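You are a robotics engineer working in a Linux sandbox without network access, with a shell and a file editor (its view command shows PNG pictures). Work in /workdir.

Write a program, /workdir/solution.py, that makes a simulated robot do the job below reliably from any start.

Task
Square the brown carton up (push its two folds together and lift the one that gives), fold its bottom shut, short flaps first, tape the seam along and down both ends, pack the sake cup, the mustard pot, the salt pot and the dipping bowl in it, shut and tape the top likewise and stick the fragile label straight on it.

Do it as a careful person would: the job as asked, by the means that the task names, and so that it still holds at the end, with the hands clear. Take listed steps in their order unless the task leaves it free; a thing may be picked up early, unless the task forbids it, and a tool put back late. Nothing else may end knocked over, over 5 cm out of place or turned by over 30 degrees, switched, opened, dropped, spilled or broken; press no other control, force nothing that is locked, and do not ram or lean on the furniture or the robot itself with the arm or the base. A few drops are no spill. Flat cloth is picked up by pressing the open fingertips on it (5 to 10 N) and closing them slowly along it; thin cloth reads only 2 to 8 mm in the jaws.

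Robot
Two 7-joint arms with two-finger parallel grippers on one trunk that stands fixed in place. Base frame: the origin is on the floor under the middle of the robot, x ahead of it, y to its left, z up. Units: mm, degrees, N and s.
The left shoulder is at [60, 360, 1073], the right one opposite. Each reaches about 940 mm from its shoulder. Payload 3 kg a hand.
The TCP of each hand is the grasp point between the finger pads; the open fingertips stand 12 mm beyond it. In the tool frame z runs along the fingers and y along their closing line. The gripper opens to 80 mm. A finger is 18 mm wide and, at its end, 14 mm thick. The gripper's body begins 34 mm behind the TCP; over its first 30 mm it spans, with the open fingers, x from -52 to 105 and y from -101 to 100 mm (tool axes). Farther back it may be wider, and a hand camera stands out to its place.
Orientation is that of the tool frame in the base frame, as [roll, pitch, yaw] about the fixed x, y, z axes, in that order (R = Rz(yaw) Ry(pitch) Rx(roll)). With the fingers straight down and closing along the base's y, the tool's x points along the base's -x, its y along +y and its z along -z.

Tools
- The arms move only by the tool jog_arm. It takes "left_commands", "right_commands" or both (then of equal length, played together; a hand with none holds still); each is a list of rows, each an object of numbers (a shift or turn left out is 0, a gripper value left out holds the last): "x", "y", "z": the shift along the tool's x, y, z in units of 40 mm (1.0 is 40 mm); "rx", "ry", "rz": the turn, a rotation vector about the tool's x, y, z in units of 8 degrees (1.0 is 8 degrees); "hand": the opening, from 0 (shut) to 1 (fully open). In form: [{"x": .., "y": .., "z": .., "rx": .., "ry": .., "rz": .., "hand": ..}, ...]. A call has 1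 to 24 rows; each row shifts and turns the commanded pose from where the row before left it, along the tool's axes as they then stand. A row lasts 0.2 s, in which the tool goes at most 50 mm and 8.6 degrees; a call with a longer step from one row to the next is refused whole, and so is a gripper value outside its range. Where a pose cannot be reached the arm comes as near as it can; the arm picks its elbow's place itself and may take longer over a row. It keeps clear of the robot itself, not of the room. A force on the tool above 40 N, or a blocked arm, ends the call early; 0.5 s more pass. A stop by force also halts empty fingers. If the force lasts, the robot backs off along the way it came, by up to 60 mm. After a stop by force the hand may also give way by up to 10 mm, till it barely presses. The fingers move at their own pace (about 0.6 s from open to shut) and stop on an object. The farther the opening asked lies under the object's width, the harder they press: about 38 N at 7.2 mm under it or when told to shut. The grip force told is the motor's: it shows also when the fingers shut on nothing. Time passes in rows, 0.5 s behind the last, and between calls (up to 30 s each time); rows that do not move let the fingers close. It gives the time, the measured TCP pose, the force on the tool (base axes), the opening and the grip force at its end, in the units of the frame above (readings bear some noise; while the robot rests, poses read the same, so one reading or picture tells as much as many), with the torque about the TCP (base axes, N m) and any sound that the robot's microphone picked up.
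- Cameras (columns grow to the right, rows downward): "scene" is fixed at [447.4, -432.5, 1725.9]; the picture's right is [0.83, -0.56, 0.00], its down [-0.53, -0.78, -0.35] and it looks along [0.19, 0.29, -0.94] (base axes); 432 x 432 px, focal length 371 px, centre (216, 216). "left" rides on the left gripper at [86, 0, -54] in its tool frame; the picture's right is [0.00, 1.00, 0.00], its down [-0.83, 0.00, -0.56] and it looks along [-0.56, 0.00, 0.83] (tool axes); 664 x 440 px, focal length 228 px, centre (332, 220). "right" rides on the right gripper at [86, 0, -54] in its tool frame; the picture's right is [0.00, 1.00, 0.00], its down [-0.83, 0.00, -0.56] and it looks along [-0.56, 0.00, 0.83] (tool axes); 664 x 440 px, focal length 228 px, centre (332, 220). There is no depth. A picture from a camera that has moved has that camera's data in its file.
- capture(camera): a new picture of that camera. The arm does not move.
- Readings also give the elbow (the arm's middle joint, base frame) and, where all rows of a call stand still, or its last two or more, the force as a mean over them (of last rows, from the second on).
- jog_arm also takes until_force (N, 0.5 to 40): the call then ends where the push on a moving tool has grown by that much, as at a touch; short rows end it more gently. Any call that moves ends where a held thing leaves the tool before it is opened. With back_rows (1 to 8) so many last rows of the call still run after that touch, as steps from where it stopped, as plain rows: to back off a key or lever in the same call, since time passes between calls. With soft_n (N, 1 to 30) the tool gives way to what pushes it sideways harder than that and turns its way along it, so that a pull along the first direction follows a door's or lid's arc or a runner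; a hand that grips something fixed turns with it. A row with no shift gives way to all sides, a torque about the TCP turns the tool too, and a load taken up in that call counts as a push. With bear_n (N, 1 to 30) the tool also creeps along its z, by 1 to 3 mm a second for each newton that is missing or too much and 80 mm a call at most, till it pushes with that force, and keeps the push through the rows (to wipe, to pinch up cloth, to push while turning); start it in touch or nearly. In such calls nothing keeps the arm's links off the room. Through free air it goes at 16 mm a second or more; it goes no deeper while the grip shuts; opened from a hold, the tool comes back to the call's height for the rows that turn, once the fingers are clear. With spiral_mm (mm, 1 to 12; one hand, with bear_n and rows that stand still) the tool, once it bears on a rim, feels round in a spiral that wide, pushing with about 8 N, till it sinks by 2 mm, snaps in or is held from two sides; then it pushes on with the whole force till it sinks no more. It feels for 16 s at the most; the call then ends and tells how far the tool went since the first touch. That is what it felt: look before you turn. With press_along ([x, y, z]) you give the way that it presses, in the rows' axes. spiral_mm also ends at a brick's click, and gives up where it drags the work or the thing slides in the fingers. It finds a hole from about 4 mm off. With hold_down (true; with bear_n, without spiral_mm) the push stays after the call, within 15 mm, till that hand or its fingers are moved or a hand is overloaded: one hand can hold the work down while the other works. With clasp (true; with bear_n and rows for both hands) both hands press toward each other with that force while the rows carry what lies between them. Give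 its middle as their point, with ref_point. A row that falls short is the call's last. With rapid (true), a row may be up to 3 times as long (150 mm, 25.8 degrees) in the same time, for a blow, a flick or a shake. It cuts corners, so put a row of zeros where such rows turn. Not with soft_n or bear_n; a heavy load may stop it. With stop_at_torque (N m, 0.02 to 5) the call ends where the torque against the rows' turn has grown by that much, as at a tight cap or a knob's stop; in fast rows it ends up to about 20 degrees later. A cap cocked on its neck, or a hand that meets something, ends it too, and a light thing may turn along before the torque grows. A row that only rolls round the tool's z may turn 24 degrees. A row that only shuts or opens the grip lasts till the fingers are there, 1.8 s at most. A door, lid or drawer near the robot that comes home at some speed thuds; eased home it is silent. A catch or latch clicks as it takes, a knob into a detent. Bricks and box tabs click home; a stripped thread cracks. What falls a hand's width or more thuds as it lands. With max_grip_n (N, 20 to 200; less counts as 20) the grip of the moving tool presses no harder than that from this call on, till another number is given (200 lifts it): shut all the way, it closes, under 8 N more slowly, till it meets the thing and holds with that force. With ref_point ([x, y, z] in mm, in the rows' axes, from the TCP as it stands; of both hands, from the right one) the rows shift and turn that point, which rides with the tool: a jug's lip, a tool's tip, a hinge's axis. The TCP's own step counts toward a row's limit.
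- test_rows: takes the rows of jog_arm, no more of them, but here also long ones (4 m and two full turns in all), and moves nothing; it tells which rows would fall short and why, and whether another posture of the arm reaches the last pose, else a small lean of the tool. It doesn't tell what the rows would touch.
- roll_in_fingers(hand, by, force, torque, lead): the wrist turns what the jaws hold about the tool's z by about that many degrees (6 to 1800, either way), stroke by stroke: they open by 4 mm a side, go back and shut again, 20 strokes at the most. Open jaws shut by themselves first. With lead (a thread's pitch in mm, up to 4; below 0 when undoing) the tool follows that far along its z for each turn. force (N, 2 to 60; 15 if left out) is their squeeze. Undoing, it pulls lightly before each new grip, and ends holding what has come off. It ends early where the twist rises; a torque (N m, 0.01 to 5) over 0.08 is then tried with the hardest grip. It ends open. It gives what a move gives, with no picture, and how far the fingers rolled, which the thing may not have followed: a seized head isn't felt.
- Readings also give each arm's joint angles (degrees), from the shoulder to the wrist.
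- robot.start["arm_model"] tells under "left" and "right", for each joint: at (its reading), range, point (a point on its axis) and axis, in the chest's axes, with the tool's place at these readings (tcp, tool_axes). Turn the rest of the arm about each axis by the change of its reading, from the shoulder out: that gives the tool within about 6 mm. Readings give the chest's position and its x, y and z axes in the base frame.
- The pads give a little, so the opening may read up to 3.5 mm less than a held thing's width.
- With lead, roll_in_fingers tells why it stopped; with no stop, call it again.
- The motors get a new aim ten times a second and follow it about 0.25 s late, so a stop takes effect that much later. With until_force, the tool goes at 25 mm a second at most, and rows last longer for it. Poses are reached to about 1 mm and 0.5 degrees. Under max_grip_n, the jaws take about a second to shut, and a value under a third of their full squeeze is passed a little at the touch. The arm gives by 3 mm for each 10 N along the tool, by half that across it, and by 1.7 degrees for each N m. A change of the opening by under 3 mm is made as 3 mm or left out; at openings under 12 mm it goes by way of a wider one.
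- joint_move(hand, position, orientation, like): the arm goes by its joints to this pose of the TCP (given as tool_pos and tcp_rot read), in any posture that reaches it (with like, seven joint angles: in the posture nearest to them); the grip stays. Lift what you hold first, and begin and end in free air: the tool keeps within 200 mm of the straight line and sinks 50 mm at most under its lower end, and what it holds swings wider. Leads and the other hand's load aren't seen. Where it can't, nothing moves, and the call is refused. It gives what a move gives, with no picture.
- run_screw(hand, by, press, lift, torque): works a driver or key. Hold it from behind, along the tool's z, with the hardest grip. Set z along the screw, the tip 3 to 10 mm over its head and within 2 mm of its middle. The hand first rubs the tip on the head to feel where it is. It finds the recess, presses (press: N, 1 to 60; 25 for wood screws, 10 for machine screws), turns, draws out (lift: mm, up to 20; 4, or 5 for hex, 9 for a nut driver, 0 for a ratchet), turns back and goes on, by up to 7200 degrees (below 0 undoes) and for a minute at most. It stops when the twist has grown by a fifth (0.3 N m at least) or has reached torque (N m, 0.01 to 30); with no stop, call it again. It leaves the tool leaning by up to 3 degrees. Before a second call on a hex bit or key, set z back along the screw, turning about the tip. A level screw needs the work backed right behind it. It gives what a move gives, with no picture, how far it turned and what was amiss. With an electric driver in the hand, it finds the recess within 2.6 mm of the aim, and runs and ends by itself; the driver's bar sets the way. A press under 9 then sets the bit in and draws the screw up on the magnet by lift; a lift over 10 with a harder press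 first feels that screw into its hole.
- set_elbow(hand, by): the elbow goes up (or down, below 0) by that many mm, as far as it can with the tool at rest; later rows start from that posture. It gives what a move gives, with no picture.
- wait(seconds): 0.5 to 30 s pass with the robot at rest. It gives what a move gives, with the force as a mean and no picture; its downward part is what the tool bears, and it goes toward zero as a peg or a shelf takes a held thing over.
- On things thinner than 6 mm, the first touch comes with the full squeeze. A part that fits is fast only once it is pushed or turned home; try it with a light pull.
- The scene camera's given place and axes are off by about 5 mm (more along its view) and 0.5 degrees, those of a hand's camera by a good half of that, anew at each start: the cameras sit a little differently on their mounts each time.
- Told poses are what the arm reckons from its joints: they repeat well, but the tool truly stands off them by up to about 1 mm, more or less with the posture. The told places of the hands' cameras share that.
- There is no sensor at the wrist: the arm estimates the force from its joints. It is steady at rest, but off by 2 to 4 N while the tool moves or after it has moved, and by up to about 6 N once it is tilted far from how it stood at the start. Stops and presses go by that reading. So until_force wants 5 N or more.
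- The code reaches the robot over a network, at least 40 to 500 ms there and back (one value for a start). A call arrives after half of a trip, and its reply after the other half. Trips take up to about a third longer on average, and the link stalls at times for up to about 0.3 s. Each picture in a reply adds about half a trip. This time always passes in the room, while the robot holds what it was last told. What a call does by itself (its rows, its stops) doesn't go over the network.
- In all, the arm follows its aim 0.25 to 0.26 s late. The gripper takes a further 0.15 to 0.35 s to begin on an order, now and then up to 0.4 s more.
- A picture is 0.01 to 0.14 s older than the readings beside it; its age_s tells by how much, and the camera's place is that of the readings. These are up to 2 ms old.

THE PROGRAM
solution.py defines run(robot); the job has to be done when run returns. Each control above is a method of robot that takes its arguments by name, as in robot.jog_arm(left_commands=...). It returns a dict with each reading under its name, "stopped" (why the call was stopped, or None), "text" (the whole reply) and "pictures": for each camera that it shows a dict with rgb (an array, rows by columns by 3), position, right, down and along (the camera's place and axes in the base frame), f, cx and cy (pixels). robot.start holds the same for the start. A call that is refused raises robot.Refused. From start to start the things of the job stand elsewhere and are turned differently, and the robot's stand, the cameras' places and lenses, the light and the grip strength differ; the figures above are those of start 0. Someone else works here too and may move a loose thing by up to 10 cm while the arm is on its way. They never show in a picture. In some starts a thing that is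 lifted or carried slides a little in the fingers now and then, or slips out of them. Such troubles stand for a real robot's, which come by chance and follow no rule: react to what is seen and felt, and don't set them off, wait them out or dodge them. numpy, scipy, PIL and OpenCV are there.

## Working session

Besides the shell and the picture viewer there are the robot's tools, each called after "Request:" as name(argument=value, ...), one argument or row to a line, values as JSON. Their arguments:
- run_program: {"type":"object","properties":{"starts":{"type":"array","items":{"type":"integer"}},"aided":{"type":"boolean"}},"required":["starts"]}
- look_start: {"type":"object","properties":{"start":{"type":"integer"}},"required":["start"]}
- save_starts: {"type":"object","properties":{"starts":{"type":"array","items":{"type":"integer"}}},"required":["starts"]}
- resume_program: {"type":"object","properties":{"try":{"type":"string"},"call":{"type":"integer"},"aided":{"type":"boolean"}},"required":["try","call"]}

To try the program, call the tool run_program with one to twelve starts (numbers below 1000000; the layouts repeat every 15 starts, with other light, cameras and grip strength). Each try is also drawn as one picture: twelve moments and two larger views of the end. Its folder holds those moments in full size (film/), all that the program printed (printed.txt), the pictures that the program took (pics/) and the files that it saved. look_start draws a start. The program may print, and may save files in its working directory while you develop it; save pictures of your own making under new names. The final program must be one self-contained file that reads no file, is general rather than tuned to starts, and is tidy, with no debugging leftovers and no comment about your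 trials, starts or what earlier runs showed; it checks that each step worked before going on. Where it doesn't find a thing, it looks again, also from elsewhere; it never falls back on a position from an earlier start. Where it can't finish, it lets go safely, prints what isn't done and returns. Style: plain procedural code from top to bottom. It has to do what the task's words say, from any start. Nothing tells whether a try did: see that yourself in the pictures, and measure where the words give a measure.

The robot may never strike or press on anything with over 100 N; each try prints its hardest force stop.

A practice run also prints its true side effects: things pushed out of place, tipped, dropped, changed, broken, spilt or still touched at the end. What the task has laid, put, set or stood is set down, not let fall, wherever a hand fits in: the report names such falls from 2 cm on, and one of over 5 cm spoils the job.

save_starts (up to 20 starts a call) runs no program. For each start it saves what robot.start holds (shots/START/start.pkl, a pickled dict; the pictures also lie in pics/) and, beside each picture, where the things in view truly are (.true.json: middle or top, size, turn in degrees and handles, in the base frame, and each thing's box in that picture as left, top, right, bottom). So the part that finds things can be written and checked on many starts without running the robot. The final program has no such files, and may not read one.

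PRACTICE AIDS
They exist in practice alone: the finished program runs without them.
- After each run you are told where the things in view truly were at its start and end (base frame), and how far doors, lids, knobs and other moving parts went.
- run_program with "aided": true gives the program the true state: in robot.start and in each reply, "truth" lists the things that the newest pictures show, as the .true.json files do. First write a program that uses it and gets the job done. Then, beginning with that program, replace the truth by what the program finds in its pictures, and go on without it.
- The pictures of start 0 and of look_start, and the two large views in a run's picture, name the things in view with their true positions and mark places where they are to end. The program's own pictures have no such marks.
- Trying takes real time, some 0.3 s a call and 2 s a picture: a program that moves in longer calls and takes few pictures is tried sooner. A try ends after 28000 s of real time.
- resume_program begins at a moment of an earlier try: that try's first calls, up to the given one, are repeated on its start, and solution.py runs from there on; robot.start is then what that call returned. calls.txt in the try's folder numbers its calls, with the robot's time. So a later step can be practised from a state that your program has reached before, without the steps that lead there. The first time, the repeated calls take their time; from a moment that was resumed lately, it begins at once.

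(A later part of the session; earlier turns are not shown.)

```bash
cd /workdir && sed -n 1310,1771p solution.py
```

```text
            return place
    raise RuntimeError("the tape gun can't be seen")


def right_gun(place, side):
    """Lift the gun by its tail till it hangs, and lay it down between carton and paper roll, hub up and nose ahead."""
    grip, nose = tail_grip(place, side), on_table((850, (state["box"][1] - 50 + state["rolls"][1]) / 2), 29)
    R = turn(Z, 90 - 90 * side - place[2]) @ grip[1]
    arc = [(nose - X * 285 * cos(a) + Z * 268 * sin(a), turn(Y, -a / 2) @ R, None) for a in range(90, -1, -10)]
    hanging = [between("right", shifted(grip, Z * 300), shifted(arc[0], Z * 30), part) for part in np.linspace(0, 1, 6)]
    if grip_handle(grip):
        move(right=[drawn_in("right", pose) for pose in hanging] + arc, mm=12, deg=6)


def topple_gun(place):
    """Take the upright gun by its tail and tip it over, onto its plate if there is room."""
    def room(side):
        balls = vec(*[(*local(place, u, 70 * side, 30), 35) for u in (-120, 36, 140)])
        return min(0, *gap_to(balls, [fixtures()[-1], shut_box()]))

    grip, side = tail_grip(place, 0), max((1, -1), key=room)
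    if grip_handle(grip):
        move(right=(grip[0] + Z * 45, turn(toward(place[2]), -42 * side) @ grip[1], None), mm=6, deg=5)


def recover_gun():
    """Find the gun after it has slipped out of the fingers, and bring it to lie so that it can be taken again."""
    for attempt in range(14):
        let_go("right", 56)
        views = [look_from("right", on_table((x, y), 380 + 3 * attempt), tilted(*way))
                 for x, y, *way in ((800, -420, 350, 30), (700, -470, 180, 28), (560, -420, 180, 15))]
        for side in (1, -1, 0):
            place = find_gun(views, (770, -400, 35), (250, 290, 180), side)
            if place is not None:
                break
        else:
            continue
        handy = side > 0 and -100 < place[2] < 170
        grip, state["gun"] = gun_grip if handy else lambda at: tail_grip(at, side), place
        with suppress(RuntimeError):   # the next look tells how far it got
            if (grippable(place, 3, grip) != place).any():
                drag(local(place, 36, 9.5 * side, 57 if side else 110), grippable(place, 20, grip) - place, [shut_box()])
            elif handy:
                return
            elif side:
                right_gun(place, side)
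            else:
                topple_gun(place)
    raise RuntimeError("the tape gun fell and could not be got back")


def drag_gun(goal):
    """Slide the gun over the table: by the end of its handle if the hand has room there, else by its hub."""
    grip, shift = tail_grip(state["gun"]), (goal - state["gun"]) * (1, 1, 0)
    if min(reach_to_spare("right", grip), *gun_room(grip), *gun_room(shifted(grip, shift))) < 3:
        drag(local(state["gun"], 36, 9.5, 57), shift)
    else:
        if grip_handle(grip):
            with suppress(Mishap):
                move(right=shifted(aim("right"), shift), mm=8)
        let_go("right", 56)
    state["gun"] = goal


def carry_gun(*way):
    """Take the gun through these poses no higher than the table, the paper roll and the carton require."""
    def room(pose):
        gun = [(*pose[0] + pose[1] @ flat[1].T @ (on_table(ball, 29) - flat[0]), ball[2]) for ball in GUN_BALLS]
        return gap_to(np.vstack([gun, hand_balls("right", shifted(pose, 0, 24))]), solids).min()

    flat, solids, poses = gun_grip((0, 0, 0)), [fixtures()[0], fixtures()[-1], shut_box()], []
    for a, b in zip((aim("right"), *way), way):
        count = rows_needed("right", a, b, 22, 5)
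        poses += [between("right", a, b, (k + 1) / count) for k in range(count)]
    lifts = [next(up for up in itertools.count(0, 3) if room(drawn_in("right", shifted(pose, Z * up))) > 10) for pose in poses]
    lifts = [max(lifts[max(k - 1, 0):k + 2]) for k in range(len(poses))]
    move(right=[drawn_in("right", shifted(pose, Z * up)) for pose, up in zip(poses, lifts)], mm=25, deg=6)


def lay_gun(place):
    carry_gun(gun_at(*GUN_UPRIGHT), gun_grip(place, 35))
    move(right=gun_grip(place, -6), mm=2, until_force=9)
    let_go("right", 56)
    move(right=gun_grip(place, 150), mm=20)
    state["gun"] = place


def take_gun(top):
    """Bring the gun to the carton's far end, anew if it slides in the fingers. Gives the place to put it back in."""
    def handle_pixels():
        shade = shades(look("right"), 1.5)[270:345, 180:480]
        return shade[..., 1] - shade[..., 2] > 0.17

    for attempt in range(8):
        place = locate_gun()
        if (grippable(place, 3) != place).any():
            drag_gun(grippable(place, 12))
        elif not grip_handle(gun_grip(place)):
            let_go("right", 56)
        else:
            rest, before = grippable(state["gun home"], 8), handle_pixels()
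            state["taken at"]["right"] = gun_grip(rest)
            try:
                move(right=gun_grip(place, 35), mm=10)
            except Mishap:
                recover_gun()
                continue
            carry_gun(gun_at(*GUN_UPRIGHT), gun_at(150, top - 45, 5))
            if (before != handle_pixels()).sum() < (0.2 + 0.04 * attempt) * before.sum():
                return rest
            lay_gun(rest)
    raise RuntimeError("the tape gun could not be picked up")


def return_gun():
    for _ in range(3):
        if np.linalg.norm((locate_gun() - state["gun home"])[:2]) < 30:
            return
        drag_gun(state["gun home"] + (state["gun"] - state["gun home"]) * 0.15)
    raise RuntimeError("the tape gun isn't back in its place")


def gun_at(u, z, lean, w=0):
    """The pose that has the gun's roller at (u, w, z) of the carton, its handle leaning toward the robot."""
    along = toward(state["box"][2])
    nose, back = along * sin(lean) - Z * cos(lean), along * cos(lean) + Z * sin(lean)
    R = axes(np.cross(back, nose), back) @ turn(Y, GUN_TILT)
    return on_box(u, w, z) - nose * (143 - GUN_GRIP) + back * 33, R, None


def feel_wall(us, z, lean):
    """Edge the roller through these u till the tape is heard to take on an end of the carton, or that end is felt.
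    Gives the u at which it bears lightly, or None."""
    way, pushes, state["heard"] = np.sign(us[-1] - us[0]), [], ""
    for u in us:
        move(right=gun_at(u, z, lean), mm=3)
        pushes.append(-way * force("right") @ toward(state["box"][2]))
        if "rip" in state["heard"] or len(pushes) > 2 and pushes[-1] - min(pushes[1:]) > 5.5:
            return u + way
    return None


def begin_strip(top):
    """Roll the tape up the far end and to the middle of the seam. Gives the u of that end as the roller felt it and
    the roller's height, or None if the tape didn't take."""
    move(right=gun_at(135, top - 45, 5), mm=10)
    weight = force("right")[2]
    wall = feel_wall(range(131, 99, -2), top - 45, 5)
    if wall is None:
        move(right=gun_at(150, top - 45, 5), mm=10)
        return None
    end = wall - 6
    move(right=gun_at(wall, top, 5), mm=5)
    corner = [gun_at(end + 7 * cos(a), top + 7 * sin(a), 5 + a / 9) for a in (30, 60, 90)]
    move(right=[*corner, gun_at(end - 20, top + 7, 15)], mm=3)
    level = top + 7
    while force("right")[2] - weight < 11 and level > top - 2:
        level -= 1
        move(right=gun_at(end - 20, level, 15), mm=3)
    move(right=gun_at(0, level, 15), mm=6)
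    if "rip" in state["heard"] and "snap" not in state["heard"]:
        return end, level
    move(right=[gun_at(0, top + 40, 5), gun_at(150, top + 30, 5), gun_at(150, top - 45, 5)], mm=10)
    return None


def end_strip(top, far_end, level):
    """Roll the tape on and down the near end, and tip the gun till its blade cuts. False if it broke before."""
    end = far_end - 2 * (HALF_LENGTH + BOARD)
    move(right=[gun_at(u, level - 1, lean) for u, lean in ((-40, 30), (-80, 45), (end, 55))], mm=10, deg=3)
    corner = [gun_at(end - off, top + up, lean) for off, up, lean in ((5, 5.5, 62), (10, 3, 69), (17, -2, 76), (17, -9, 76))]
    move(shifted(aim("left"), -Z * 4), corner, mm=4)
    whole = "snap" not in state["heard"]
    wall = feel_wall(end + np.arange(-16, 6, 1.2), top - 9, 76) or end + 5
    move(right=gun_at(wall + 1.5, top - 48, 76), mm=3)
    move(right=[gun_at(wall + 0.5, top - 48, lean) for lean in range(70, 39, -5)], mm=6)
    move(right=[gun_at(-160, top - 48, 37), gun_at(-160, top + 40, 20)], mm=10)
    return whole


def taped(top):
    """Look at the carton from both ends: does the tape run along the seam and down both of them?"""
    views, end = [], HALF_LENGTH + BOARD
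    for hand, side in zip(HANDS, (-1, 1)):
        views.append(look_from(hand, on_box(230 * side, 0, top + 140), tilted(state["box"][2] + 90 - 90 * side)))
        travel(hand, station(hand, state["box"]), 260)

    def orange(view, u, z):
        shade = sample(view, vec(*[on_box(u, w, z) for w in (-10, 0, 10, -50, -40, 40, 50)]), 1.5)
        return np.median(shade[:3, 1:3].sum(1)) - np.median(shade[3:, 1:3].sum(1)) > 0.12

    return (all(orange(views[0], u, top) or orange(views[1], u, top) for u in range(-90, 91, 30))
            and all(orange(view, side * end, top - depth) for view, side in zip(views, (-1, 1)) for depth in (15, 35)))


def hold_beside_seam(top):
    press = tips_at(on_box(0, 50, top - 7), tilted(state["box"][2] + 90, -42), 70, edge=9)
    move(left=shifted(aim("left"), Z * 15), mm=5)
    move(left=[shifted(aim("left"), Z * 50 + toward(state["box"][2] + 90) * 80), shifted(press, Z * 30)], mm=20)
    move(left=press, mm=5)


def lay_strip(top):
    """While the left hand holds the carton, tape it from its far end to its near end, and lay the gun down.
    True if the tape went on in one piece."""
    whole = False
    try:
        rest = take_gun(top)
        begun = begin_strip(top) or begin_strip(top)
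        if begun:
            hold_beside_seam(top)
            whole = end_strip(top, *begun)
            move(right=gun_at(-40, top + 40, 5, -150), mm=25, deg=6)
        lay_gun(rest)
        move(left=shifted(aim("left"), Z * 80 + toward(state["box"][2] + 90) * 40), mm=20)
    except Mishap:
        stand_aside("left")
        if 19 < width("right") < 29:   # the gun has only slid, and has run into something
            let_go_safely("right")
        recover_gun()
    return whole


def tape_seam(base):
    for attempt in range(8):
        whole = lay_strip(base + HEIGHT)
        locate_box(base, 90, 90)
        if (whole or attempt > 1) and taped(base + HEIGHT):
            return
        fold_long_flaps(base, 20, HANDS)
        hold_seam(base)
    raise RuntimeError("the tape doesn't cover the seam and both ends")


# ---------------------------------------------------------------- packing

def fetch_pot(name):
    """Take the pot with the right hand, held for packing. False if it first had to be found or moved within reach."""
    state["keep out"], state["standing"] = [solid(state["box"], HALF_LENGTH + 125, 400)], open_box(state["box"])
    hold = best_hold(state["pots"][name], obstacles(name), ("right",), (30,))
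    if hold[0] > 4:
        return pick_pot(name, hold)
    free_pots([name])
    return False


def in_box(u, w, z, roll=0, pivot=0, opening=None):
    """The right hand's pose in the carton with the TCP at (u, w, z) and the camera over the nearer long wall, then
    rolled about a point pivot above the TCP so that the fingers swing toward greater u. The gripper is as long as
    the carton, so only this reaches the ends."""
    rolled = turn(toward(state["box"][2] + 90), -roll)
    return on_box(u, w, z + pivot) - rolled @ Z * pivot, rolled @ tilted(state["box"][2] + 90 * np.sign(w), 30), opening


def look_in_box():
    return [look_from("right", on_box(0, 0, 290), tilted(180, 34))]


def set_in(name, u, across, roll):
    """Fetch a pot and stand it on the carton's floor; across gives w at three heights on its way down.
    False if it slipped and stands elsewhere in the carton."""
    floor = (2 * BOARD if roll else BOARD) + 14 * abs(sin(roll))
    way = [in_box(u, w, floor + POT_GRIP + height, roll, -POT_GRIP) for w, height in zip(across, (190, 45, 0))]
    for _ in range(12):
        try:
            if fetch_pot(name):
                travel("right", way[0], 240)
                move(right=way[1], mm=15)
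                move(right=way[2], mm=4, until_force=15)
                require(aim("right")[0][2] < way[2][0][2] + 15, f"something is in the {name}'s way in the carton")
                let_go("right", width("right") + 11)
                move(right=shifted(aim("right"), Z * 30), mm=10)
                return True
        except Mishap as mishap:
            leave_pot(mishap.args[0])
            if mishap.args[0] == "right" and find_pot(look_in_box(), name, state["box"], (60, 88)) is not None:
                return False
            search_pots()
    raise RuntimeError(f"the {name} could not be packed")


def seen_in_box(name, u, w):
    """Find a packed pot near that spot of the carton and tell its u."""
    mouth = outline(circle(0, 0, POTS[name][0] + BOARD, POTS[name][1]), 99, ANY)
    place, score = fit(look_in_box(), mouth, on_box(u, 0.7 * w, 0)[:2], (27, 32), 3)
    require(score > 0.7, f"the {name} doesn't stand in the carton")
    return (on_table(place) - on_table(state["box"])) @ toward(state["box"][2])


def push_to_end(name, side, across):
    """Put the shut fingers beside the pot just set down, and open them to slide it till it is seen at that end."""
    w = across[-1]
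    for enough in (71, 69, 60):
        move(right=in_box(0, w, 78, -12 * side, 60))
        shut("right", 20)
        move(right=[in_box(0, w, 44, -12 * side, 60), in_box(0, w, 44, 8 * side, 60)], mm=8, deg=4)
        move(right=[in_box(0, w, 44, 8 * side, 60, opening) for opening in range(14, 57, 6)], mm=1)
        move(right=in_box(0, w, 80, opening=46), mm=10)
        move(right=in_box(0, across[0], 250), mm=20)
        locate_box(0, -27, -42)
        if side * seen_in_box(name, 72 * side, w) > enough:
            return
        travel("right", in_box(0, across[0], 250, opening=46), 240)
        move(right=in_box(0, w, 80), mm=15)
    raise RuntimeError(f"the {name} doesn't slide to the carton's end")


def pack_pots():
    """The lowest pot goes in first, since the gripper dips over it with the second; the slimmest goes in last."""
    places = (("dipping bowl", 1, (-18, -37, -43)), ("mustard pot", -1, (-16, -33, -38)),
              ("salt pot", 0, (-18, -37, -41)), ("sake cup", 0, (25, 44, 26)))
    stood = {}
    for name, side, across in places:
        if set_in(name, 32 * side, across, 17 * side):
            stood[name] = 72 * side, across[-1]
        del state["pots"][name]
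        if side and name in stood:
            push_to_end(name, side, across)
        else:
            move(right=in_box(0, across[0], 250), mm=20)
            locate_box(0, -27, -42)
    for name, spot in stood.items():
        seen_in_box(name, *spot)


# ---------------------------------------------------------------- the label

def label_pinch(point, heading, style, opening=None):
    """The left hand's pose with its fingertips at point, one over the other, pointing down toward heading. The style
    gives the camera's side (1 is left) and how far the wrist is swung to the right in the plane of the pads."""
    side, swing = style
    R = turn(toward(heading + 90), -50) @ tilted(heading + 90 * side)
    return point - R[:, 2] * 12, turn(R[:, 1], side * swing) @ R, opening


def locate_label():
    for x, heading in ((720, 150), (660, 180)):
        view = look_from("left", on_table((x, state["label"][1]), 300), tilted(heading, 10))
        place = find_label([view], state["label"], (110, 110, 30))
        if place is not None:
            state["label"] = place
            return place
    raise RuntimeError("the label can't be seen on its feeder")


def peel_label(bite):
    """Pinch that much of the label's free end in a style that keeps clear of the paper roll, lift it off and tell the style."""
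    def room(style):
        pose = label_pinch(local(place, -66, 0, FEEDER + 3), place[2], style, 36)
        return min(8, *gap_to(hand_balls("left", pose), fixtures()[3:]))

    place = locate_label()
    style = max(((1, 0), (1, 10), (-1, 0), (-1, 10), (-1, 20), (-1, 28)), key=room)
    travel("left", drawn_in("left", (local(place, -110, 0, 240), tilted(place[2] + 90 * style[0]), 36)), 240)
    unwind("left", 10)   # turned first and tilted after, the wrist doesn't flip over
    travel("left", label_pinch(local(place, -72, 0, FEEDER + 12), place[2], style, 36), 240)
    onto_label = (-66, 3), (bite - 61, 3), (bite - 57, 8)
    move(left=[label_pinch(local(place, u, 0, FEEDER + z), place[2], style) for u, z in onto_label], mm=5)
    shut("left", 20)
    move(left=label_pinch(local(place, -90, 0, 150), place[2], style), mm=4)
    move(left=label_pinch(local(place, -110, 0, 240), place[2], style), mm=15)
    return style


def lay_label(style):
    """Touch the carton with the label's far edge and lower the rest about it. The glue clings to the fingers,
    so the right hand holds the label down while they draw off."""
    heading = state["box"][2]
    arc = [label_pinch(on_box(57 - 100 * cos(a), LABEL_ASIDE, HEIGHT + 100 * sin(a)), heading, style)
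           for a in np.linspace(55, 15 + 0.3 * style[1], 5)]
    press = tips_at(on_box(46, LABEL_ASIDE, HEIGHT - 3), tilted(heading - 70, -35), 12, edge=9)
    move(left=shifted(arc[0], Z * 40), mm=20)
    move(left=arc[0], mm=8)
    move(left=arc[1:], mm=4)
    travel("right", shifted(press, toward(heading - 70) * 120 + Z * 70), 260)
    move(right=shifted(press, Z * 14), mm=15)
    move(right=press, mm=3)
    let_go("left", 13)
    move(left=shifted(aim("left"), Z * 14 - toward(heading) * 30), mm=3)
    move(left=shifted(aim("left"), Z * 60 - toward(heading) * 30, 80), mm=8)
    move(right=shifted(press, toward(heading - 70) * 20 + Z * 70), mm=10)


def label_on_box():
    return find_label(look_from_stations(state["box"]), (*on_box(0, LABEL_ASIDE, 0)[:2], state["box"][2]), (40, 40, 30), HEIGHT)


def stick_label():
    stand_aside("right")
    for bite in (16, 18, 20, 17):
        try:
            lay_label(peel_label(bite))
        except Mishap:
            move(left=lifted(aim("left"), 80, 36), mm=8)
        place = label_on_box()
        if place is not None:
            break
    require(place is not None, "the label didn't get onto the carton")
    dabs = [tips_at(local(place, u, w, HEIGHT + z), tilted(place[2] + 180), 24)
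            for w, direction in ((-8, 1), (8, -1)) for u in np.linspace(48, -48, 7)[::direction] for z in (7, -3, -3, -3, 7)]
    travel("right", shifted(dabs[0], Z * 25), 200)
    move(right=dabs, mm=5)
    move(right=shifted(dabs[-1], Z * 80), mm=20)
    place = label_on_box()
    require(place is not None and abs(place[2] - state["box"][2]) < 5, "the label isn't straight")


# ---------------------------------------------------------------- the job

def close_bottom():
    turn_box((SKIRT, 0, 0), -90, vec(*WORK_SPOT, ACROSS))
    if not fold_short_flaps(SKIRT, 0, 155):   # a long flap that leans in stands in their way
        turn_box((SKIRT, 0, 0), -90, vec(*WORK_SPOT, ALONG))
        splay_flaps(state["box"][2] + 90, HALF_WIDTH, SKIRT + WALL + BOARD, 27, -16)
        turn_box((SKIRT, 0, -6), -90, vec(*WORK_SPOT, ACROSS))
        require(fold_short_flaps(SKIRT, 0, 155), "the bottom's short flaps jam")
    turn_box((SKIRT, 90, 0), -90, vec(*WORK_SPOT, ALONG))
    fold_long_flaps(SKIRT, 0, HANDS)
    hold_seam(SKIRT)


def tape_bottom():
    tape_seam(SKIRT)


def open_top():
    turn_over()
    locate_box(0, 0, 0)
    splay_flaps(state["box"][2] + 90, HALF_WIDTH, WALL + BOARD, 88)
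    turn_box((0, 0, -42), 0, pack_spot())
    splay_flaps(state["box"][2] + 180, HALF_LENGTH, WALL, 60)
    locate_box(0, -27, -42)


def close_top():
    require(fold_short_flaps(0, -30, 135), "the top's short flaps jam")
    turn_box((0, 80, -40), -90, vec(*WORK_SPOT, ALONG))
    fold_long_flaps_over_pots()
    hold_seam(0)


def tape_top():
    tape_seam(0)


STEPS = [survey, make_room, square_up, stand_up, close_bottom, tape_bottom, open_top, pack_pots, close_top, tape_top,
         stick_label, return_gun]


def run(robot):
    state.clear()
    state.update({"robot": robot, "reading": robot.start, "heard": "", "mount": {}, "taken at": {}, "shifted": []})
    state["aim"] = {hand: measured(hand) for hand in HANDS}
    for index, step in enumerate(STEPS):
        try:
            step()
        except (RuntimeError, ValueError, robot.Refused) as problem:
            for hand in HANDS[::-1]:
                let_go_safely(hand)
            print(f"Stopped by {problem!r}. Not done:", ", ".join(left.__name__.replace("_", " ") for left in STEPS[index:]))
            return
    print("The carton is packed, taped and labelled.")
```

```bash
cd /workdir && tail -c 120 src/h_box.py | cat -A | tail -4; printf '\n\n' >> src/h_box.py; cat src/[a-y]_*.py > solution.py; grep -n -B3 '^# -------' solution.py | grep -v '^--$' | awk 'NR%4==2 || NR%4==3' | sort -t- -k2 | grep -v '^[0-9]*-$' | head; tail -c 80 solution.py | cat -A; rm -rf src_113; cp -r src src_113
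```

```text
0, 180, -25, 45), clasp(-10, 280, 180, -25, 80)], mm=15)$
    state["box"] = state["box"] - toward(state["box"][2]) * 25$
x:]))$
            return$
    print("The carton is packed, taped and labelled.")$
```

Request:
run_program(
  starts=[159,160,161,162,163,164,165,166,167,168,169,170],
)

```text
start 159: the program ran to its end; ended at 1400 s after 480 calls; force stops 0; side effects: none; picture: runs/113_start159/film.png
truly, at the start (base frame, mm): brown carton middle [746.0, -152.0, 742.0], turned -90.0 degrees; sake cup middle [662.0, 43.0, 760.0], turned 145.0 degrees; brown carton inside top [701.0, -152.0, 818.0], turned -90.0 degrees; mustard pot middle [629.0, 248.0, 761.0], turned -92.0 degrees; salt pot middle [759.0, 186.0, 759.0], turned -168.0 degrees; dipping bowl middle [790.0, 51.0, 757.0], turned -19.0 degrees; fragile label middle [888.0, 140.0, 815.0], turned -81.0 degrees; brown carton front bottom flap middle [657.0, -153.0, 742.0], turned to 0.0 degrees (shut 90.0, open 0.0); brown carton left bottom flap middle [661.0, -123.0, 748.0], turned to 0.0 degrees (shut 90.0, open 0.0); brown carton back bottom flap middle [658.0, -303.0, 751.0], turned to 0.0 degrees (shut 90.0, open 0.0); brown carton left wall middle [746.0, -122.0, 748.0], turned to 2.0 degrees (shut 90.0, open 0.0); brown carton back wall middle [747.0, -302.0, 751.0], turned to 178.0 degrees (shut 90.0, open 0.0); label feeder middle [914.0, 144.0, 777.0], turned -81.0 degrees; brown carton left top flap middle [831.0, -121.0, 748.0], turned to 0.0 degrees (shut 90.0, open 0.0); brown carton front top flap middle [835.0, -151.0, 742.0], turned to 0.0 degrees (shut 90.0, open 0.0); brown carton back top flap middle [836.0, -301.0, 751.0], turned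 to 0.0 degrees (shut 90.0, open 0.0)
truly, at the end (base frame, mm): brown carton middle [654.0, -246.0, 792.0], turned 159.0 degrees; fragile label middle [685.0, -138.0, 845.0], turned -111.0 degrees; red tape gun middle [790.0, -551.0, 769.0], turned 23.0 degrees; brown carton right top flap middle [614.0, -148.0, 839.0], turned to 89.9 degrees (shut 90.0, open 0.0); brown carton back top flap middle [689.0, -136.0, 843.0], turned to 90.2 degrees (shut 90.0, open 0.0); brown carton right wall middle [578.0, -136.0, 792.0], turned to 87.6 degrees (shut 90.0, open 0.0); brown carton front top flap middle [667.0, -211.0, 843.0], turned to 90.1 degrees (shut 90.0, open 0.0); brown carton back wall middle [702.0, -100.0, 792.0], turned to 92.4 degrees (shut 90.0, open 0.0); brown carton left top flap middle [742.0, -199.0, 839.0], turned to 89.9 degrees (shut 90.0, open 0.0); brown carton left wall middle [778.0, -211.0, 792.0], turned to 87.6 degrees (shut 90.0, open 0.0)
truly, parts that move: brown carton front bottom flap turns from 90 (shut) to 0 (open) degrees: 0 at the start, -0.3 to 90.3 on the way, 90 at the end; brown carton left bottom flap turns from 90 (shut) to 0 (open) degrees: 0 at the start, 0 to 146.9 on the way, 89.7 at the end; brown carton back bottom flap turns from 90 (shut) to 0 (open) degrees: 0 at the start, -2.1 to 90.3 on the way, 90 at the end; brown carton left wall turns from 90 (shut) to 0 (open) degrees: 2 at the start, 2 to 135 on the way, 87.6 at the end; brown carton back wall turns from 90 (shut) to 0 (open) degrees: 178 at the start, 45 to 178 on the way, 92.4 at the end; brown carton left top flap turns from 90 (shut) to 0 (open) degrees: 0 at the start, -59.9 to 124.8 on the way, 89.9 at the end; brown carton front top flap turns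 from 90 (shut) to 0 (open) degrees: 0 at the start, -88 to 90.3 on the way, 90.1 at the end; brown carton back top flap turns from 90 (shut) to 0 (open) degrees: 0 at the start, -87.9 to 90.3 on the way, 90.2 at the end
The carton is packed, taped and labelled.

start 160: the program ran to its end; ended at 1248 s after 474 calls; force stops 0; side effects: none; picture: runs/113_start160/film.png
truly, at the start (base frame, mm): brown carton middle [758.0, -144.0, 742.0], turned -90.0 degrees; sake cup middle [721.0, 102.0, 760.0], turned 0.0 degrees; brown carton inside top [713.0, -144.0, 818.0], turned -90.0 degrees; mustard pot middle [783.0, 21.0, 761.0], turned 158.0 degrees; salt pot middle [767.0, 193.0, 759.0], turned 63.0 degrees; dipping bowl middle [639.0, 199.0, 757.0], turned 67.0 degrees; fragile label middle [898.0, 83.0, 815.0], turned -98.0 degrees; brown carton back bottom flap middle [668.0, -294.0, 751.0], turned to 0.0 degrees (shut 90.0, open 0.0); brown carton right bottom flap middle [671.0, -324.0, 744.0], turned to -0.0 degrees (shut 90.0, open 0.0); brown carton front bottom flap middle [669.0, -144.0, 742.0], turned to 0.0 degrees (shut 90.0, open 0.0); brown carton left bottom flap middle [673.0, -114.0, 748.0], turned to 0.0 degrees (shut 90.0, open 0.0); brown carton back wall middle [756.0, -294.0, 751.0], turned to 178.0 degrees (shut 90.0, open 0.0); brown carton right wall middle [756.0, -325.0, 744.0], turned to 2.0 degrees (shut 90.0, open 0.0); brown carton left wall middle [758.0, -114.0, 748.0], turned to 2.0 degrees (shut 90.0, open 0.0)
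truly, at the end (base frame, mm): brown carton middle [647.0, -248.0, 792.0], turned 160.0 degrees; fragile label middle [679.0, -139.0, 845.0], turned -111.0 degrees; red tape gun middle [755.0, -601.0, 769.0], turned 34.0 degrees; brown carton right top flap middle [607.0, -150.0, 839.0], turned to 89.9 degrees (shut 90.0, open 0.0); brown carton back top flap middle [681.0, -138.0, 843.0], turned to 90.2 degrees (shut 90.0, open 0.0); brown carton right wall middle [571.0, -138.0, 792.0], turned to 87.5 degrees (shut 90.0, open 0.0); brown carton front top flap middle [660.0, -213.0, 843.0], turned to 90.1 degrees (shut 90.0, open 0.0); brown carton back wall middle [695.0, -102.0, 792.0], turned to 92.5 degrees (shut 90.0, open 0.0); brown carton left top flap middle [735.0, -201.0, 839.0], turned to 89.9 degrees (shut 90.0, open 0.0); brown carton left wall middle [771.0, -212.0, 792.0], turned to 87.5 degrees (shut 90.0, open 0.0); brown carton front bottom flap middle [660.0, -213.0, 742.0], turned to 90.0 degrees (shut 90.0, open 0.0)
truly, parts that move: brown carton back bottom flap turns from 90 (shut) to 0 (open) degrees: 0 at the start, -2.1 to 90.3 on the way, 90 at the end; brown carton right bottom flap turns from 90 (shut) to 0 (open) degrees: -0 at the start, -0 to 145.2 on the way, 89.7 at the end; brown carton front bottom flap turns from 90 (shut) to 0 (open) degrees: 0 at the start, -0.3 to 90.3 on the way, 90 at the end; brown carton left bottom flap turns from 90 (shut) to 0 (open) degrees: 0 at the start, 0 to 145.4 on the way, 89.7 at the end; brown carton back wall turns from 90 (shut) to 0 (open) degrees: 178 at the start, 45.4 to 178 on the way, 92.5 at the end; brown carton right wall turns from 90 (shut) to 0 (open) degrees: 2 at the start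, 2 to 134.6 on the way, 87.5 at the end; brown carton left wall turns from 90 (shut) to 0 (open) degrees: 2 at the start, 2 to 134.6 on the way, 87.5 at the end; brown carton right top flap turns from 90 (shut) to 0 (open) degrees: -0 at the start, -58.2 to 126.2 on the way, 89.9 at the end
The carton is packed, taped and labelled.

start 161: the program ran to its end; ended at 1318 s after 515 calls; force stops 0; side effects: none; picture: runs/113_start161/film.png
truly, at the start (base frame, mm): brown carton middle [687.0, -265.0, 742.0], turned -99.0 degrees; sake cup middle [650.0, 71.0, 760.0], turned 91.0 degrees; brown carton inside top [643.0, -258.0, 818.0], turned -99.0 degrees; mustard pot middle [824.0, -88.0, 761.0], turned 101.0 degrees; salt pot middle [781.0, -2.0, 759.0], turned -56.0 degrees; dipping bowl middle [711.0, 185.0, 757.0], turned 124.0 degrees; fragile label middle [899.0, 46.0, 815.0], turned -91.0 degrees; brown carton back bottom flap middle [575.0, -399.0, 751.0], turned to 0.0 degrees (shut 90.0, open 0.0); brown carton front bottom flap middle [599.0, -251.0, 742.0], turned to 0.0 degrees (shut 90.0, open 0.0); brown carton left bottom flap middle [608.0, -222.0, 748.0], turned to 0.0 degrees (shut 90.0, open 0.0); brown carton back wall middle [663.0, -413.0, 751.0], turned to 178.0 degrees (shut 90.0, open 0.0); brown carton left wall middle [692.0, -235.0, 748.0], turned to 2.0 degrees (shut 90.0, open 0.0); brown carton back top flap middle [751.0, -427.0, 751.0], turned to 0.0 degrees (shut 90.0, open 0.0)
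truly, at the end (base frame, mm): brown carton middle [648.0, -245.0, 792.0], turned 160.0 degrees; fragile label middle [690.0, -140.0, 845.0], turned -111.0 degrees; red tape gun middle [752.0, -636.0, 769.0], turned 31.0 degrees; brown carton right top flap middle [608.0, -147.0, 839.0], turned to 89.9 degrees (shut 90.0, open 0.0); brown carton back top flap middle [683.0, -135.0, 843.0], turned to 90.2 degrees (shut 90.0, open 0.0); brown carton right wall middle [572.0, -135.0, 792.0], turned to 87.6 degrees (shut 90.0, open 0.0); brown carton front top flap middle [662.0, -210.0, 843.0], turned to 90.2 degrees (shut 90.0, open 0.0); brown carton back wall middle [696.0, -99.0, 792.0], turned to 92.4 degrees (shut 90.0, open 0.0); brown carton left top flap middle [736.0, -198.0, 839.0], turned to 89.9 degrees (shut 90.0, open 0.0); brown carton left wall middle [772.0, -210.0, 792.0], turned to 87.6 degrees (shut 90.0, open 0.0); brown carton front bottom flap middle [662.0, -210.0, 742.0], turned to 90.0 degrees (shut 90.0, open 0.0)
truly, parts that move: brown carton back bottom flap turns from 90 (shut) to 0 (open) degrees: 0 at the start, -2.2 to 90.3 on the way, 90 at the end; brown carton front bottom flap turns from 90 (shut) to 0 (open) degrees: 0 at the start, -0.1 to 90.3 on the way, 90 at the end; brown carton left bottom flap turns from 90 (shut) to 0 (open) degrees: 0 at the start, 0 to 144.6 on the way, 89.7 at the end; brown carton back wall turns from 90 (shut) to 0 (open) degrees: 178 at the start, 45.3 to 178 on the way, 92.4 at the end; brown carton left wall turns from 90 (shut) to 0 (open) degrees: 2 at the start, 2 to 134.7 on the way, 87.6 at the end; brown carton back top flap turns from 90 (shut) to 0 (open) degrees: 0 at the start, -88.8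 to 90.3 on the way, 90.2 at the end; brown carton front top flap turns from 90 (shut) to 0 (open) degrees: 0 at the start, -89 to 90.5 on the way, 90.2 at the end; brown carton left top flap turns from 90 (shut) to 0 (open) degrees: 0 at the start, -58.8 to 126 on the way, 89.9 at the end
The carton is packed, taped and labelled.

start 162: the program ran to its end; ended at 1174 s after 445 calls; force stops 0; side effects: none; picture: runs/113_start162/film.png
truly, at the start (base frame, mm): brown carton middle [736.0, -35.0, 742.0], turned -82.0 degrees; sake cup middle [728.0, 129.0, 760.0], turned 131.0 degrees; brown carton inside top [692.0, -41.0, 818.0], turned -82.0 degrees; mustard pot middle [748.0, 405.0, 761.0], turned -166.0 degrees; salt pot middle [661.0, 399.0, 759.0], turned -73.0 degrees; dipping bowl middle [656.0, 264.0, 757.0], turned 8.0 degrees; fragile label middle [873.0, 322.0, 815.0], turned -120.0 degrees; brown carton back bottom flap middle [668.0, -196.0, 751.0], turned to 0.0 degrees (shut 90.0, open 0.0); brown carton front bottom flap middle [648.0, -47.0, 742.0], turned to 0.0 degrees (shut 90.0, open 0.0); brown carton left bottom flap middle [648.0, -17.0, 748.0], turned to 0.0 degrees (shut 90.0, open 0.0); brown carton back wall middle [756.0, -184.0, 751.0], turned to 178.0 degrees (shut 90.0, open 0.0); brown carton left wall middle [732.0, -5.0, 748.0], turned to 2.0 degrees (shut 90.0, open 0.0); brown carton back top flap middle [844.0, -172.0, 751.0], turned to 0.0 degrees (shut 90.0, open 0.0)
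truly, at the end (base frame, mm): brown carton middle [654.0, -249.0, 792.0], turned 160.0 degrees; fragile label middle [693.0, -145.0, 845.0], turned -111.0 degrees; red tape gun middle [785.0, -419.0, 769.0], turned -9.0 degrees; brown carton front top flap middle [667.0, -213.0, 843.0], turned to 90.2 degrees (shut 90.0, open 0.0); brown carton left top flap middle [741.0, -201.0, 839.0], turned to 89.9 degrees (shut 90.0, open 0.0); brown carton right top flap middle [613.0, -151.0, 839.0], turned to 89.9 degrees (shut 90.0, open 0.0); brown carton left wall middle [778.0, -212.0, 792.0], turned to 87.6 degrees (shut 90.0, open 0.0); brown carton back top flap middle [688.0, -138.0, 843.0], turned to 90.2 degrees (shut 90.0, open 0.0); brown carton right wall middle [577.0, -139.0, 792.0], turned to 87.6 degrees (shut 90.0, open 0.0); brown carton back wall middle [701.0, -102.0, 792.0], turned to 92.4 degrees (shut 90.0, open 0.0)
truly, parts that move: brown carton back bottom flap turns from 90 (shut) to 0 (open) degrees: 0 at the start, -2.1 to 90.3 on the way, 90 at the end; brown carton front bottom flap turns from 90 (shut) to 0 (open) degrees: 0 at the start, -0.1 to 90.3 on the way, 90 at the end; brown carton left bottom flap turns from 90 (shut) to 0 (open) degrees: 0 at the start, 0 to 144.8 on the way, 89.7 at the end; brown carton back wall turns from 90 (shut) to 0 (open) degrees: 178 at the start, 45.3 to 178 on the way, 92.4 at the end; brown carton left wall turns from 90 (shut) to 0 (open) degrees: 2 at the start, 2 to 134.7 on the way, 87.6 at the end; brown carton back top flap turns from 90 (shut) to 0 (open) degrees: 0 at the start, -88.3 to 90.3 on the way, 90.2 at the end; brown carton left top flap turns from 90 (shut) to 0 (open) degrees: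 0 at the start, -59 to 125.5 on the way, 89.9 at the end; brown carton front top flap turns from 90 (shut) to 0 (open) degrees: 0 at the start, -88.2 to 90.3 on the way, 90.2 at the end
The carton is packed, taped and labelled.

start 163: the program ran to its end; ended at 1167 s after 469 calls; force stops 0; side effects: none; picture: runs/113_start163/film.png
truly, at the start (base frame, mm): brown carton middle [731.0, -73.0, 742.0], turned -93.0 degrees; sake cup middle [625.0, 235.0, 760.0], turned 134.0 degrees; brown carton inside top [686.0, -71.0, 818.0], turned -93.0 degrees; mustard pot middle [718.0, 243.0, 761.0], turned -49.0 degrees; salt pot middle [894.0, 91.0, 759.0], turned -24.0 degrees; dipping bowl middle [649.0, 121.0, 757.0], turned 172.0 degrees; fragile label middle [862.0, 282.0, 815.0], turned -81.0 degrees; brown carton back bottom flap middle [634.0, -218.0, 751.0], turned to 0.0 degrees (shut 90.0, open 0.0); brown carton back wall middle [723.0, -223.0, 751.0], turned to 178.0 degrees (shut 90.0, open 0.0); brown carton front bottom flap middle [642.0, -68.0, 742.0], turned to 0.0 degrees (shut 90.0, open 0.0); brown carton left bottom flap middle [648.0, -39.0, 748.0], turned to 0.0 degrees (shut 90.0, open 0.0); brown carton left wall middle [733.0, -43.0, 748.0], turned to 2.0 degrees (shut 90.0, open 0.0); brown carton back top flap middle [811.0, -228.0, 751.0], turned to 0.0 degrees (shut 90.0, open 0.0); brown carton front top flap middle [820.0, -78.0, 742.0], turned to 0.0 degrees (shut 90.0, open 0.0); brown carton left top flap middle [817.0, -48.0, 748.0], turned to 0.0 degrees (shut 90.0, open 0.0)
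truly, at the end (base frame, mm): brown carton middle [654.0, -247.0, 792.0], turned 160.0 degrees; fragile label middle [683.0, -137.0, 845.0], turned -110.0 degrees; red tape gun middle [820.0, -465.0, 769.0], turned 1.0 degrees; brown carton right top flap middle [613.0, -149.0, 839.0], turned to 89.9 degrees (shut 90.0, open 0.0); brown carton back top flap middle [688.0, -136.0, 843.0], turned to 90.2 degrees (shut 90.0, open 0.0); brown carton left top flap middle [741.0, -198.0, 839.0], turned to 89.9 degrees (shut 90.0, open 0.0); brown carton front top flap middle [667.0, -211.0, 843.0], turned to 90.2 degrees (shut 90.0, open 0.0); brown carton right wall middle [577.0, -137.0, 792.0], turned to 87.8 degrees (shut 90.0, open 0.0); brown carton left wall middle [778.0, -209.0, 792.0], turned to 87.8 degrees (shut 90.0, open 0.0); brown carton back wall middle [700.0, -100.0, 792.0], turned to 92.2 degrees (shut 90.0, open 0.0); scrap crock middle [1170.0, -450.0, 824.0], turned -90.0 degrees
truly, parts that move: brown carton back bottom flap turns from 90 (shut) to 0 (open) degrees: 0 at the start, -2.1 to 90.3 on the way, 90 at the end; brown carton back wall turns from 90 (shut) to 0 (open) degrees: 178 at the start, 45.5 to 178 on the way, 92.2 at the end; brown carton front bottom flap turns from 90 (shut) to 0 (open) degrees: 0 at the start, -0.2 to 90.3 on the way, 90 at the end; brown carton left bottom flap turns from 90 (shut) to 0 (open) degrees: 0 at the start, 0 to 146.4 on the way, 89.7 at the end; brown carton left wall turns from 90 (shut) to 0 (open) degrees: 2 at the start, 2 to 134.5 on the way, 87.8 at the end; brown carton back top flap turns from 90 (shut) to 0 (open) degrees: 0 at the start, -89.1 to 90.3 on the way, 90.2 at the end; brown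 carton front top flap turns from 90 (shut) to 0 (open) degrees: 0 at the start, -88.7 to 90.5 on the way, 90.2 at the end; brown carton left top flap turns from 90 (shut) to 0 (open) degrees: 0 at the start, -60.2 to 126.1 on the way, 89.9 at the end
The carton is packed, taped and labelled.

start 164: the program ran to its end; ended at 1307 s after 492 calls; force stops 0; side effects: none; picture: runs/113_start164/film.png
truly, at the start (base frame, mm): brown carton middle [762.0, -235.0, 742.0], turned -84.0 degrees; sake cup middle [676.0, -17.0, 760.0], turned 65.0 degrees; brown carton inside top [718.0, -240.0, 818.0], turned -84.0 degrees; mustard pot middle [789.0, -9.0, 761.0], turned 163.0 degrees; salt pot middle [754.0, 163.0, 759.0], turned -166.0 degrees; dipping bowl middle [722.0, 70.0, 757.0], turned 177.0 degrees; fragile label middle [892.0, 91.0, 815.0], turned -109.0 degrees; brown carton front bottom flap middle [674.0, -245.0, 742.0], turned to 0.0 degrees (shut 90.0, open 0.0); brown carton left bottom flap middle [674.0, -215.0, 748.0], turned to 0.0 degrees (shut 90.0, open 0.0); brown carton back bottom flap middle [691.0, -394.0, 751.0], turned to 0.0 degrees (shut 90.0, open 0.0); label feeder middle [916.0, 83.0, 777.0], turned -109.0 degrees; brown carton left wall middle [759.0, -205.0, 748.0], turned to 2.0 degrees (shut 90.0, open 0.0); brown carton back wall middle [779.0, -384.0, 751.0], turned to 178.0 degrees (shut 90.0, open 0.0)
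truly, at the end (base frame, mm): brown carton middle [652.0, -246.0, 792.0], turned 159.0 degrees; fragile label middle [684.0, -138.0, 845.0], turned -111.0 degrees; red tape gun middle [903.0, -603.0, 769.0], turned -16.0 degrees; brown carton right top flap middle [613.0, -147.0, 839.0], turned to 89.9 degrees (shut 90.0, open 0.0); brown carton back top flap middle [688.0, -136.0, 843.0], turned to 90.3 degrees (shut 90.0, open 0.0); brown carton right wall middle [577.0, -135.0, 792.0], turned to 87.7 degrees (shut 90.0, open 0.0); brown carton front top flap middle [665.0, -210.0, 843.0], turned to 90.2 degrees (shut 90.0, open 0.0); brown carton back wall middle [701.0, -101.0, 792.0], turned to 92.3 degrees (shut 90.0, open 0.0); brown carton left top flap middle [740.0, -199.0, 839.0], turned to 89.9 degrees (shut 90.0, open 0.0); brown carton left wall middle [776.0, -211.0, 792.0], turned to 87.7 degrees (shut 90.0, open 0.0); carton leaflet middle [1057.0, -265.0, 873.0], turned -90.0 degrees
truly, parts that move: brown carton front bottom flap turns from 90 (shut) to 0 (open) degrees: 0 at the start, 0 to 90.3 on the way, 90 at the end; brown carton left bottom flap turns from 90 (shut) to 0 (open) degrees: 0 at the start, 0 to 146.2 on the way, 89.7 at the end; brown carton back bottom flap turns from 90 (shut) to 0 (open) degrees: 0 at the start, -2.1 to 90.3 on the way, 90 at the end; brown carton left wall turns from 90 (shut) to 0 (open) degrees: 2 at the start, 2 to 134.1 on the way, 87.7 at the end; brown carton back wall turns from 90 (shut) to 0 (open) degrees: 178 at the start, 45.9 to 178 on the way, 92.3 at the end; brown carton back top flap turns from 90 (shut) to 0 (open) degrees: 0 at the start, -88.9 to 90.3 on the way, 90.3 at the end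; brown carton front top flap turns from 90 (shut) to 0 (open) degrees: 0 at the start, -89.1 to 90.5 on the way, 90.2 at the end; brown carton left top flap turns from 90 (shut) to 0 (open) degrees: 0 at the start, -60.4 to 124.7 on the way, 89.9 at the end
The carton is packed, taped and labelled.

start 165: the program ran to its end; ended at 840 s after 309 calls; force stops 0; side effects: none; picture: runs/113_start165/film.png
truly, at the start (base frame, mm): brown carton middle [759.0, -274.0, 742.0], turned -83.0 degrees; sake cup middle [710.0, 59.0, 760.0], turned 129.0 degrees; brown carton inside top [715.0, -280.0, 818.0], turned -83.0 degrees; mustard pot middle [655.0, 155.0, 761.0], turned -132.0 degrees; salt pot middle [787.0, -99.0, 759.0], turned -110.0 degrees; dipping bowl middle [639.0, -90.0, 757.0], turned -165.0 degrees; fragile label middle [831.0, 96.0, 815.0], turned -88.0 degrees; brown carton left bottom flap middle [671.0, -255.0, 748.0], turned to 0.0 degrees (shut 90.0, open 0.0); brown carton front bottom flap middle [671.0, -285.0, 742.0], turned to 0.0 degrees (shut 90.0, open 0.0); brown carton back bottom flap middle [689.0, -434.0, 751.0], turned to 0.0 degrees (shut 90.0, open 0.0); brown carton right bottom flap middle [697.0, -463.0, 744.0], turned to -0.0 degrees (shut 90.0, open 0.0); brown carton left wall middle [755.0, -244.0, 748.0], turned to 2.0 degrees (shut 90.0, open 0.0); brown carton back wall middle [777.0, -423.0, 751.0], turned to 178.0 degrees (shut 90.0, open 0.0)
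truly, at the end (base frame, mm): brown carton middle [614.0, -260.0, 792.0], turned 89.0 degrees; sake cup middle [713.0, 56.0, 760.0], turned 135.0 degrees; brown carton inside top [691.0, -261.0, 748.0], turned 89.0 degrees; mustard pot middle [655.0, -181.0, 769.0], turned 8.0 degrees; salt pot middle [649.0, -258.0, 763.0], turned 164.0 degrees; dipping bowl middle [649.0, -333.0, 765.0], turned 88.0 degrees; fragile label middle [831.0, 96.0, 815.0], turned -88.0 degrees; brown carton right top flap middle [693.0, -134.0, 873.0], turned to -26.8 degrees (shut 90.0, open 0.0); label feeder middle [857.0, 97.0, 777.0], turned -88.0 degrees; brown carton right wall middle [693.0, -151.0, 792.0], turned to 87.6 degrees (shut 90.0, open 0.0); brown carton right bottom flap middle [694.0, -190.0, 746.0], turned to 89.8 degrees (shut 90.0, open 0.0); brown carton back top flap middle [794.0, -257.0, 871.0], turned to -43.5 degrees (shut 90.0, open 0.0); brown carton front top flap middle [587.0, -259.0, 870.0], turned to -44.1 degrees (shut 90.0, open 0.0); brown carton back wall middle [768.0, -257.0, 792.0], turned to 92.4 degrees (shut 90.0, open 0.0); brown carton back bottom flap middle [729.0, -256.0, 742.0], turned to 90.2 degrees (shut 90.0, open 0.0); brown carton front bottom flap middle [652.0, -260.0, 742.0], turned to 90.1 degrees (shut 90.0, open 0.0)
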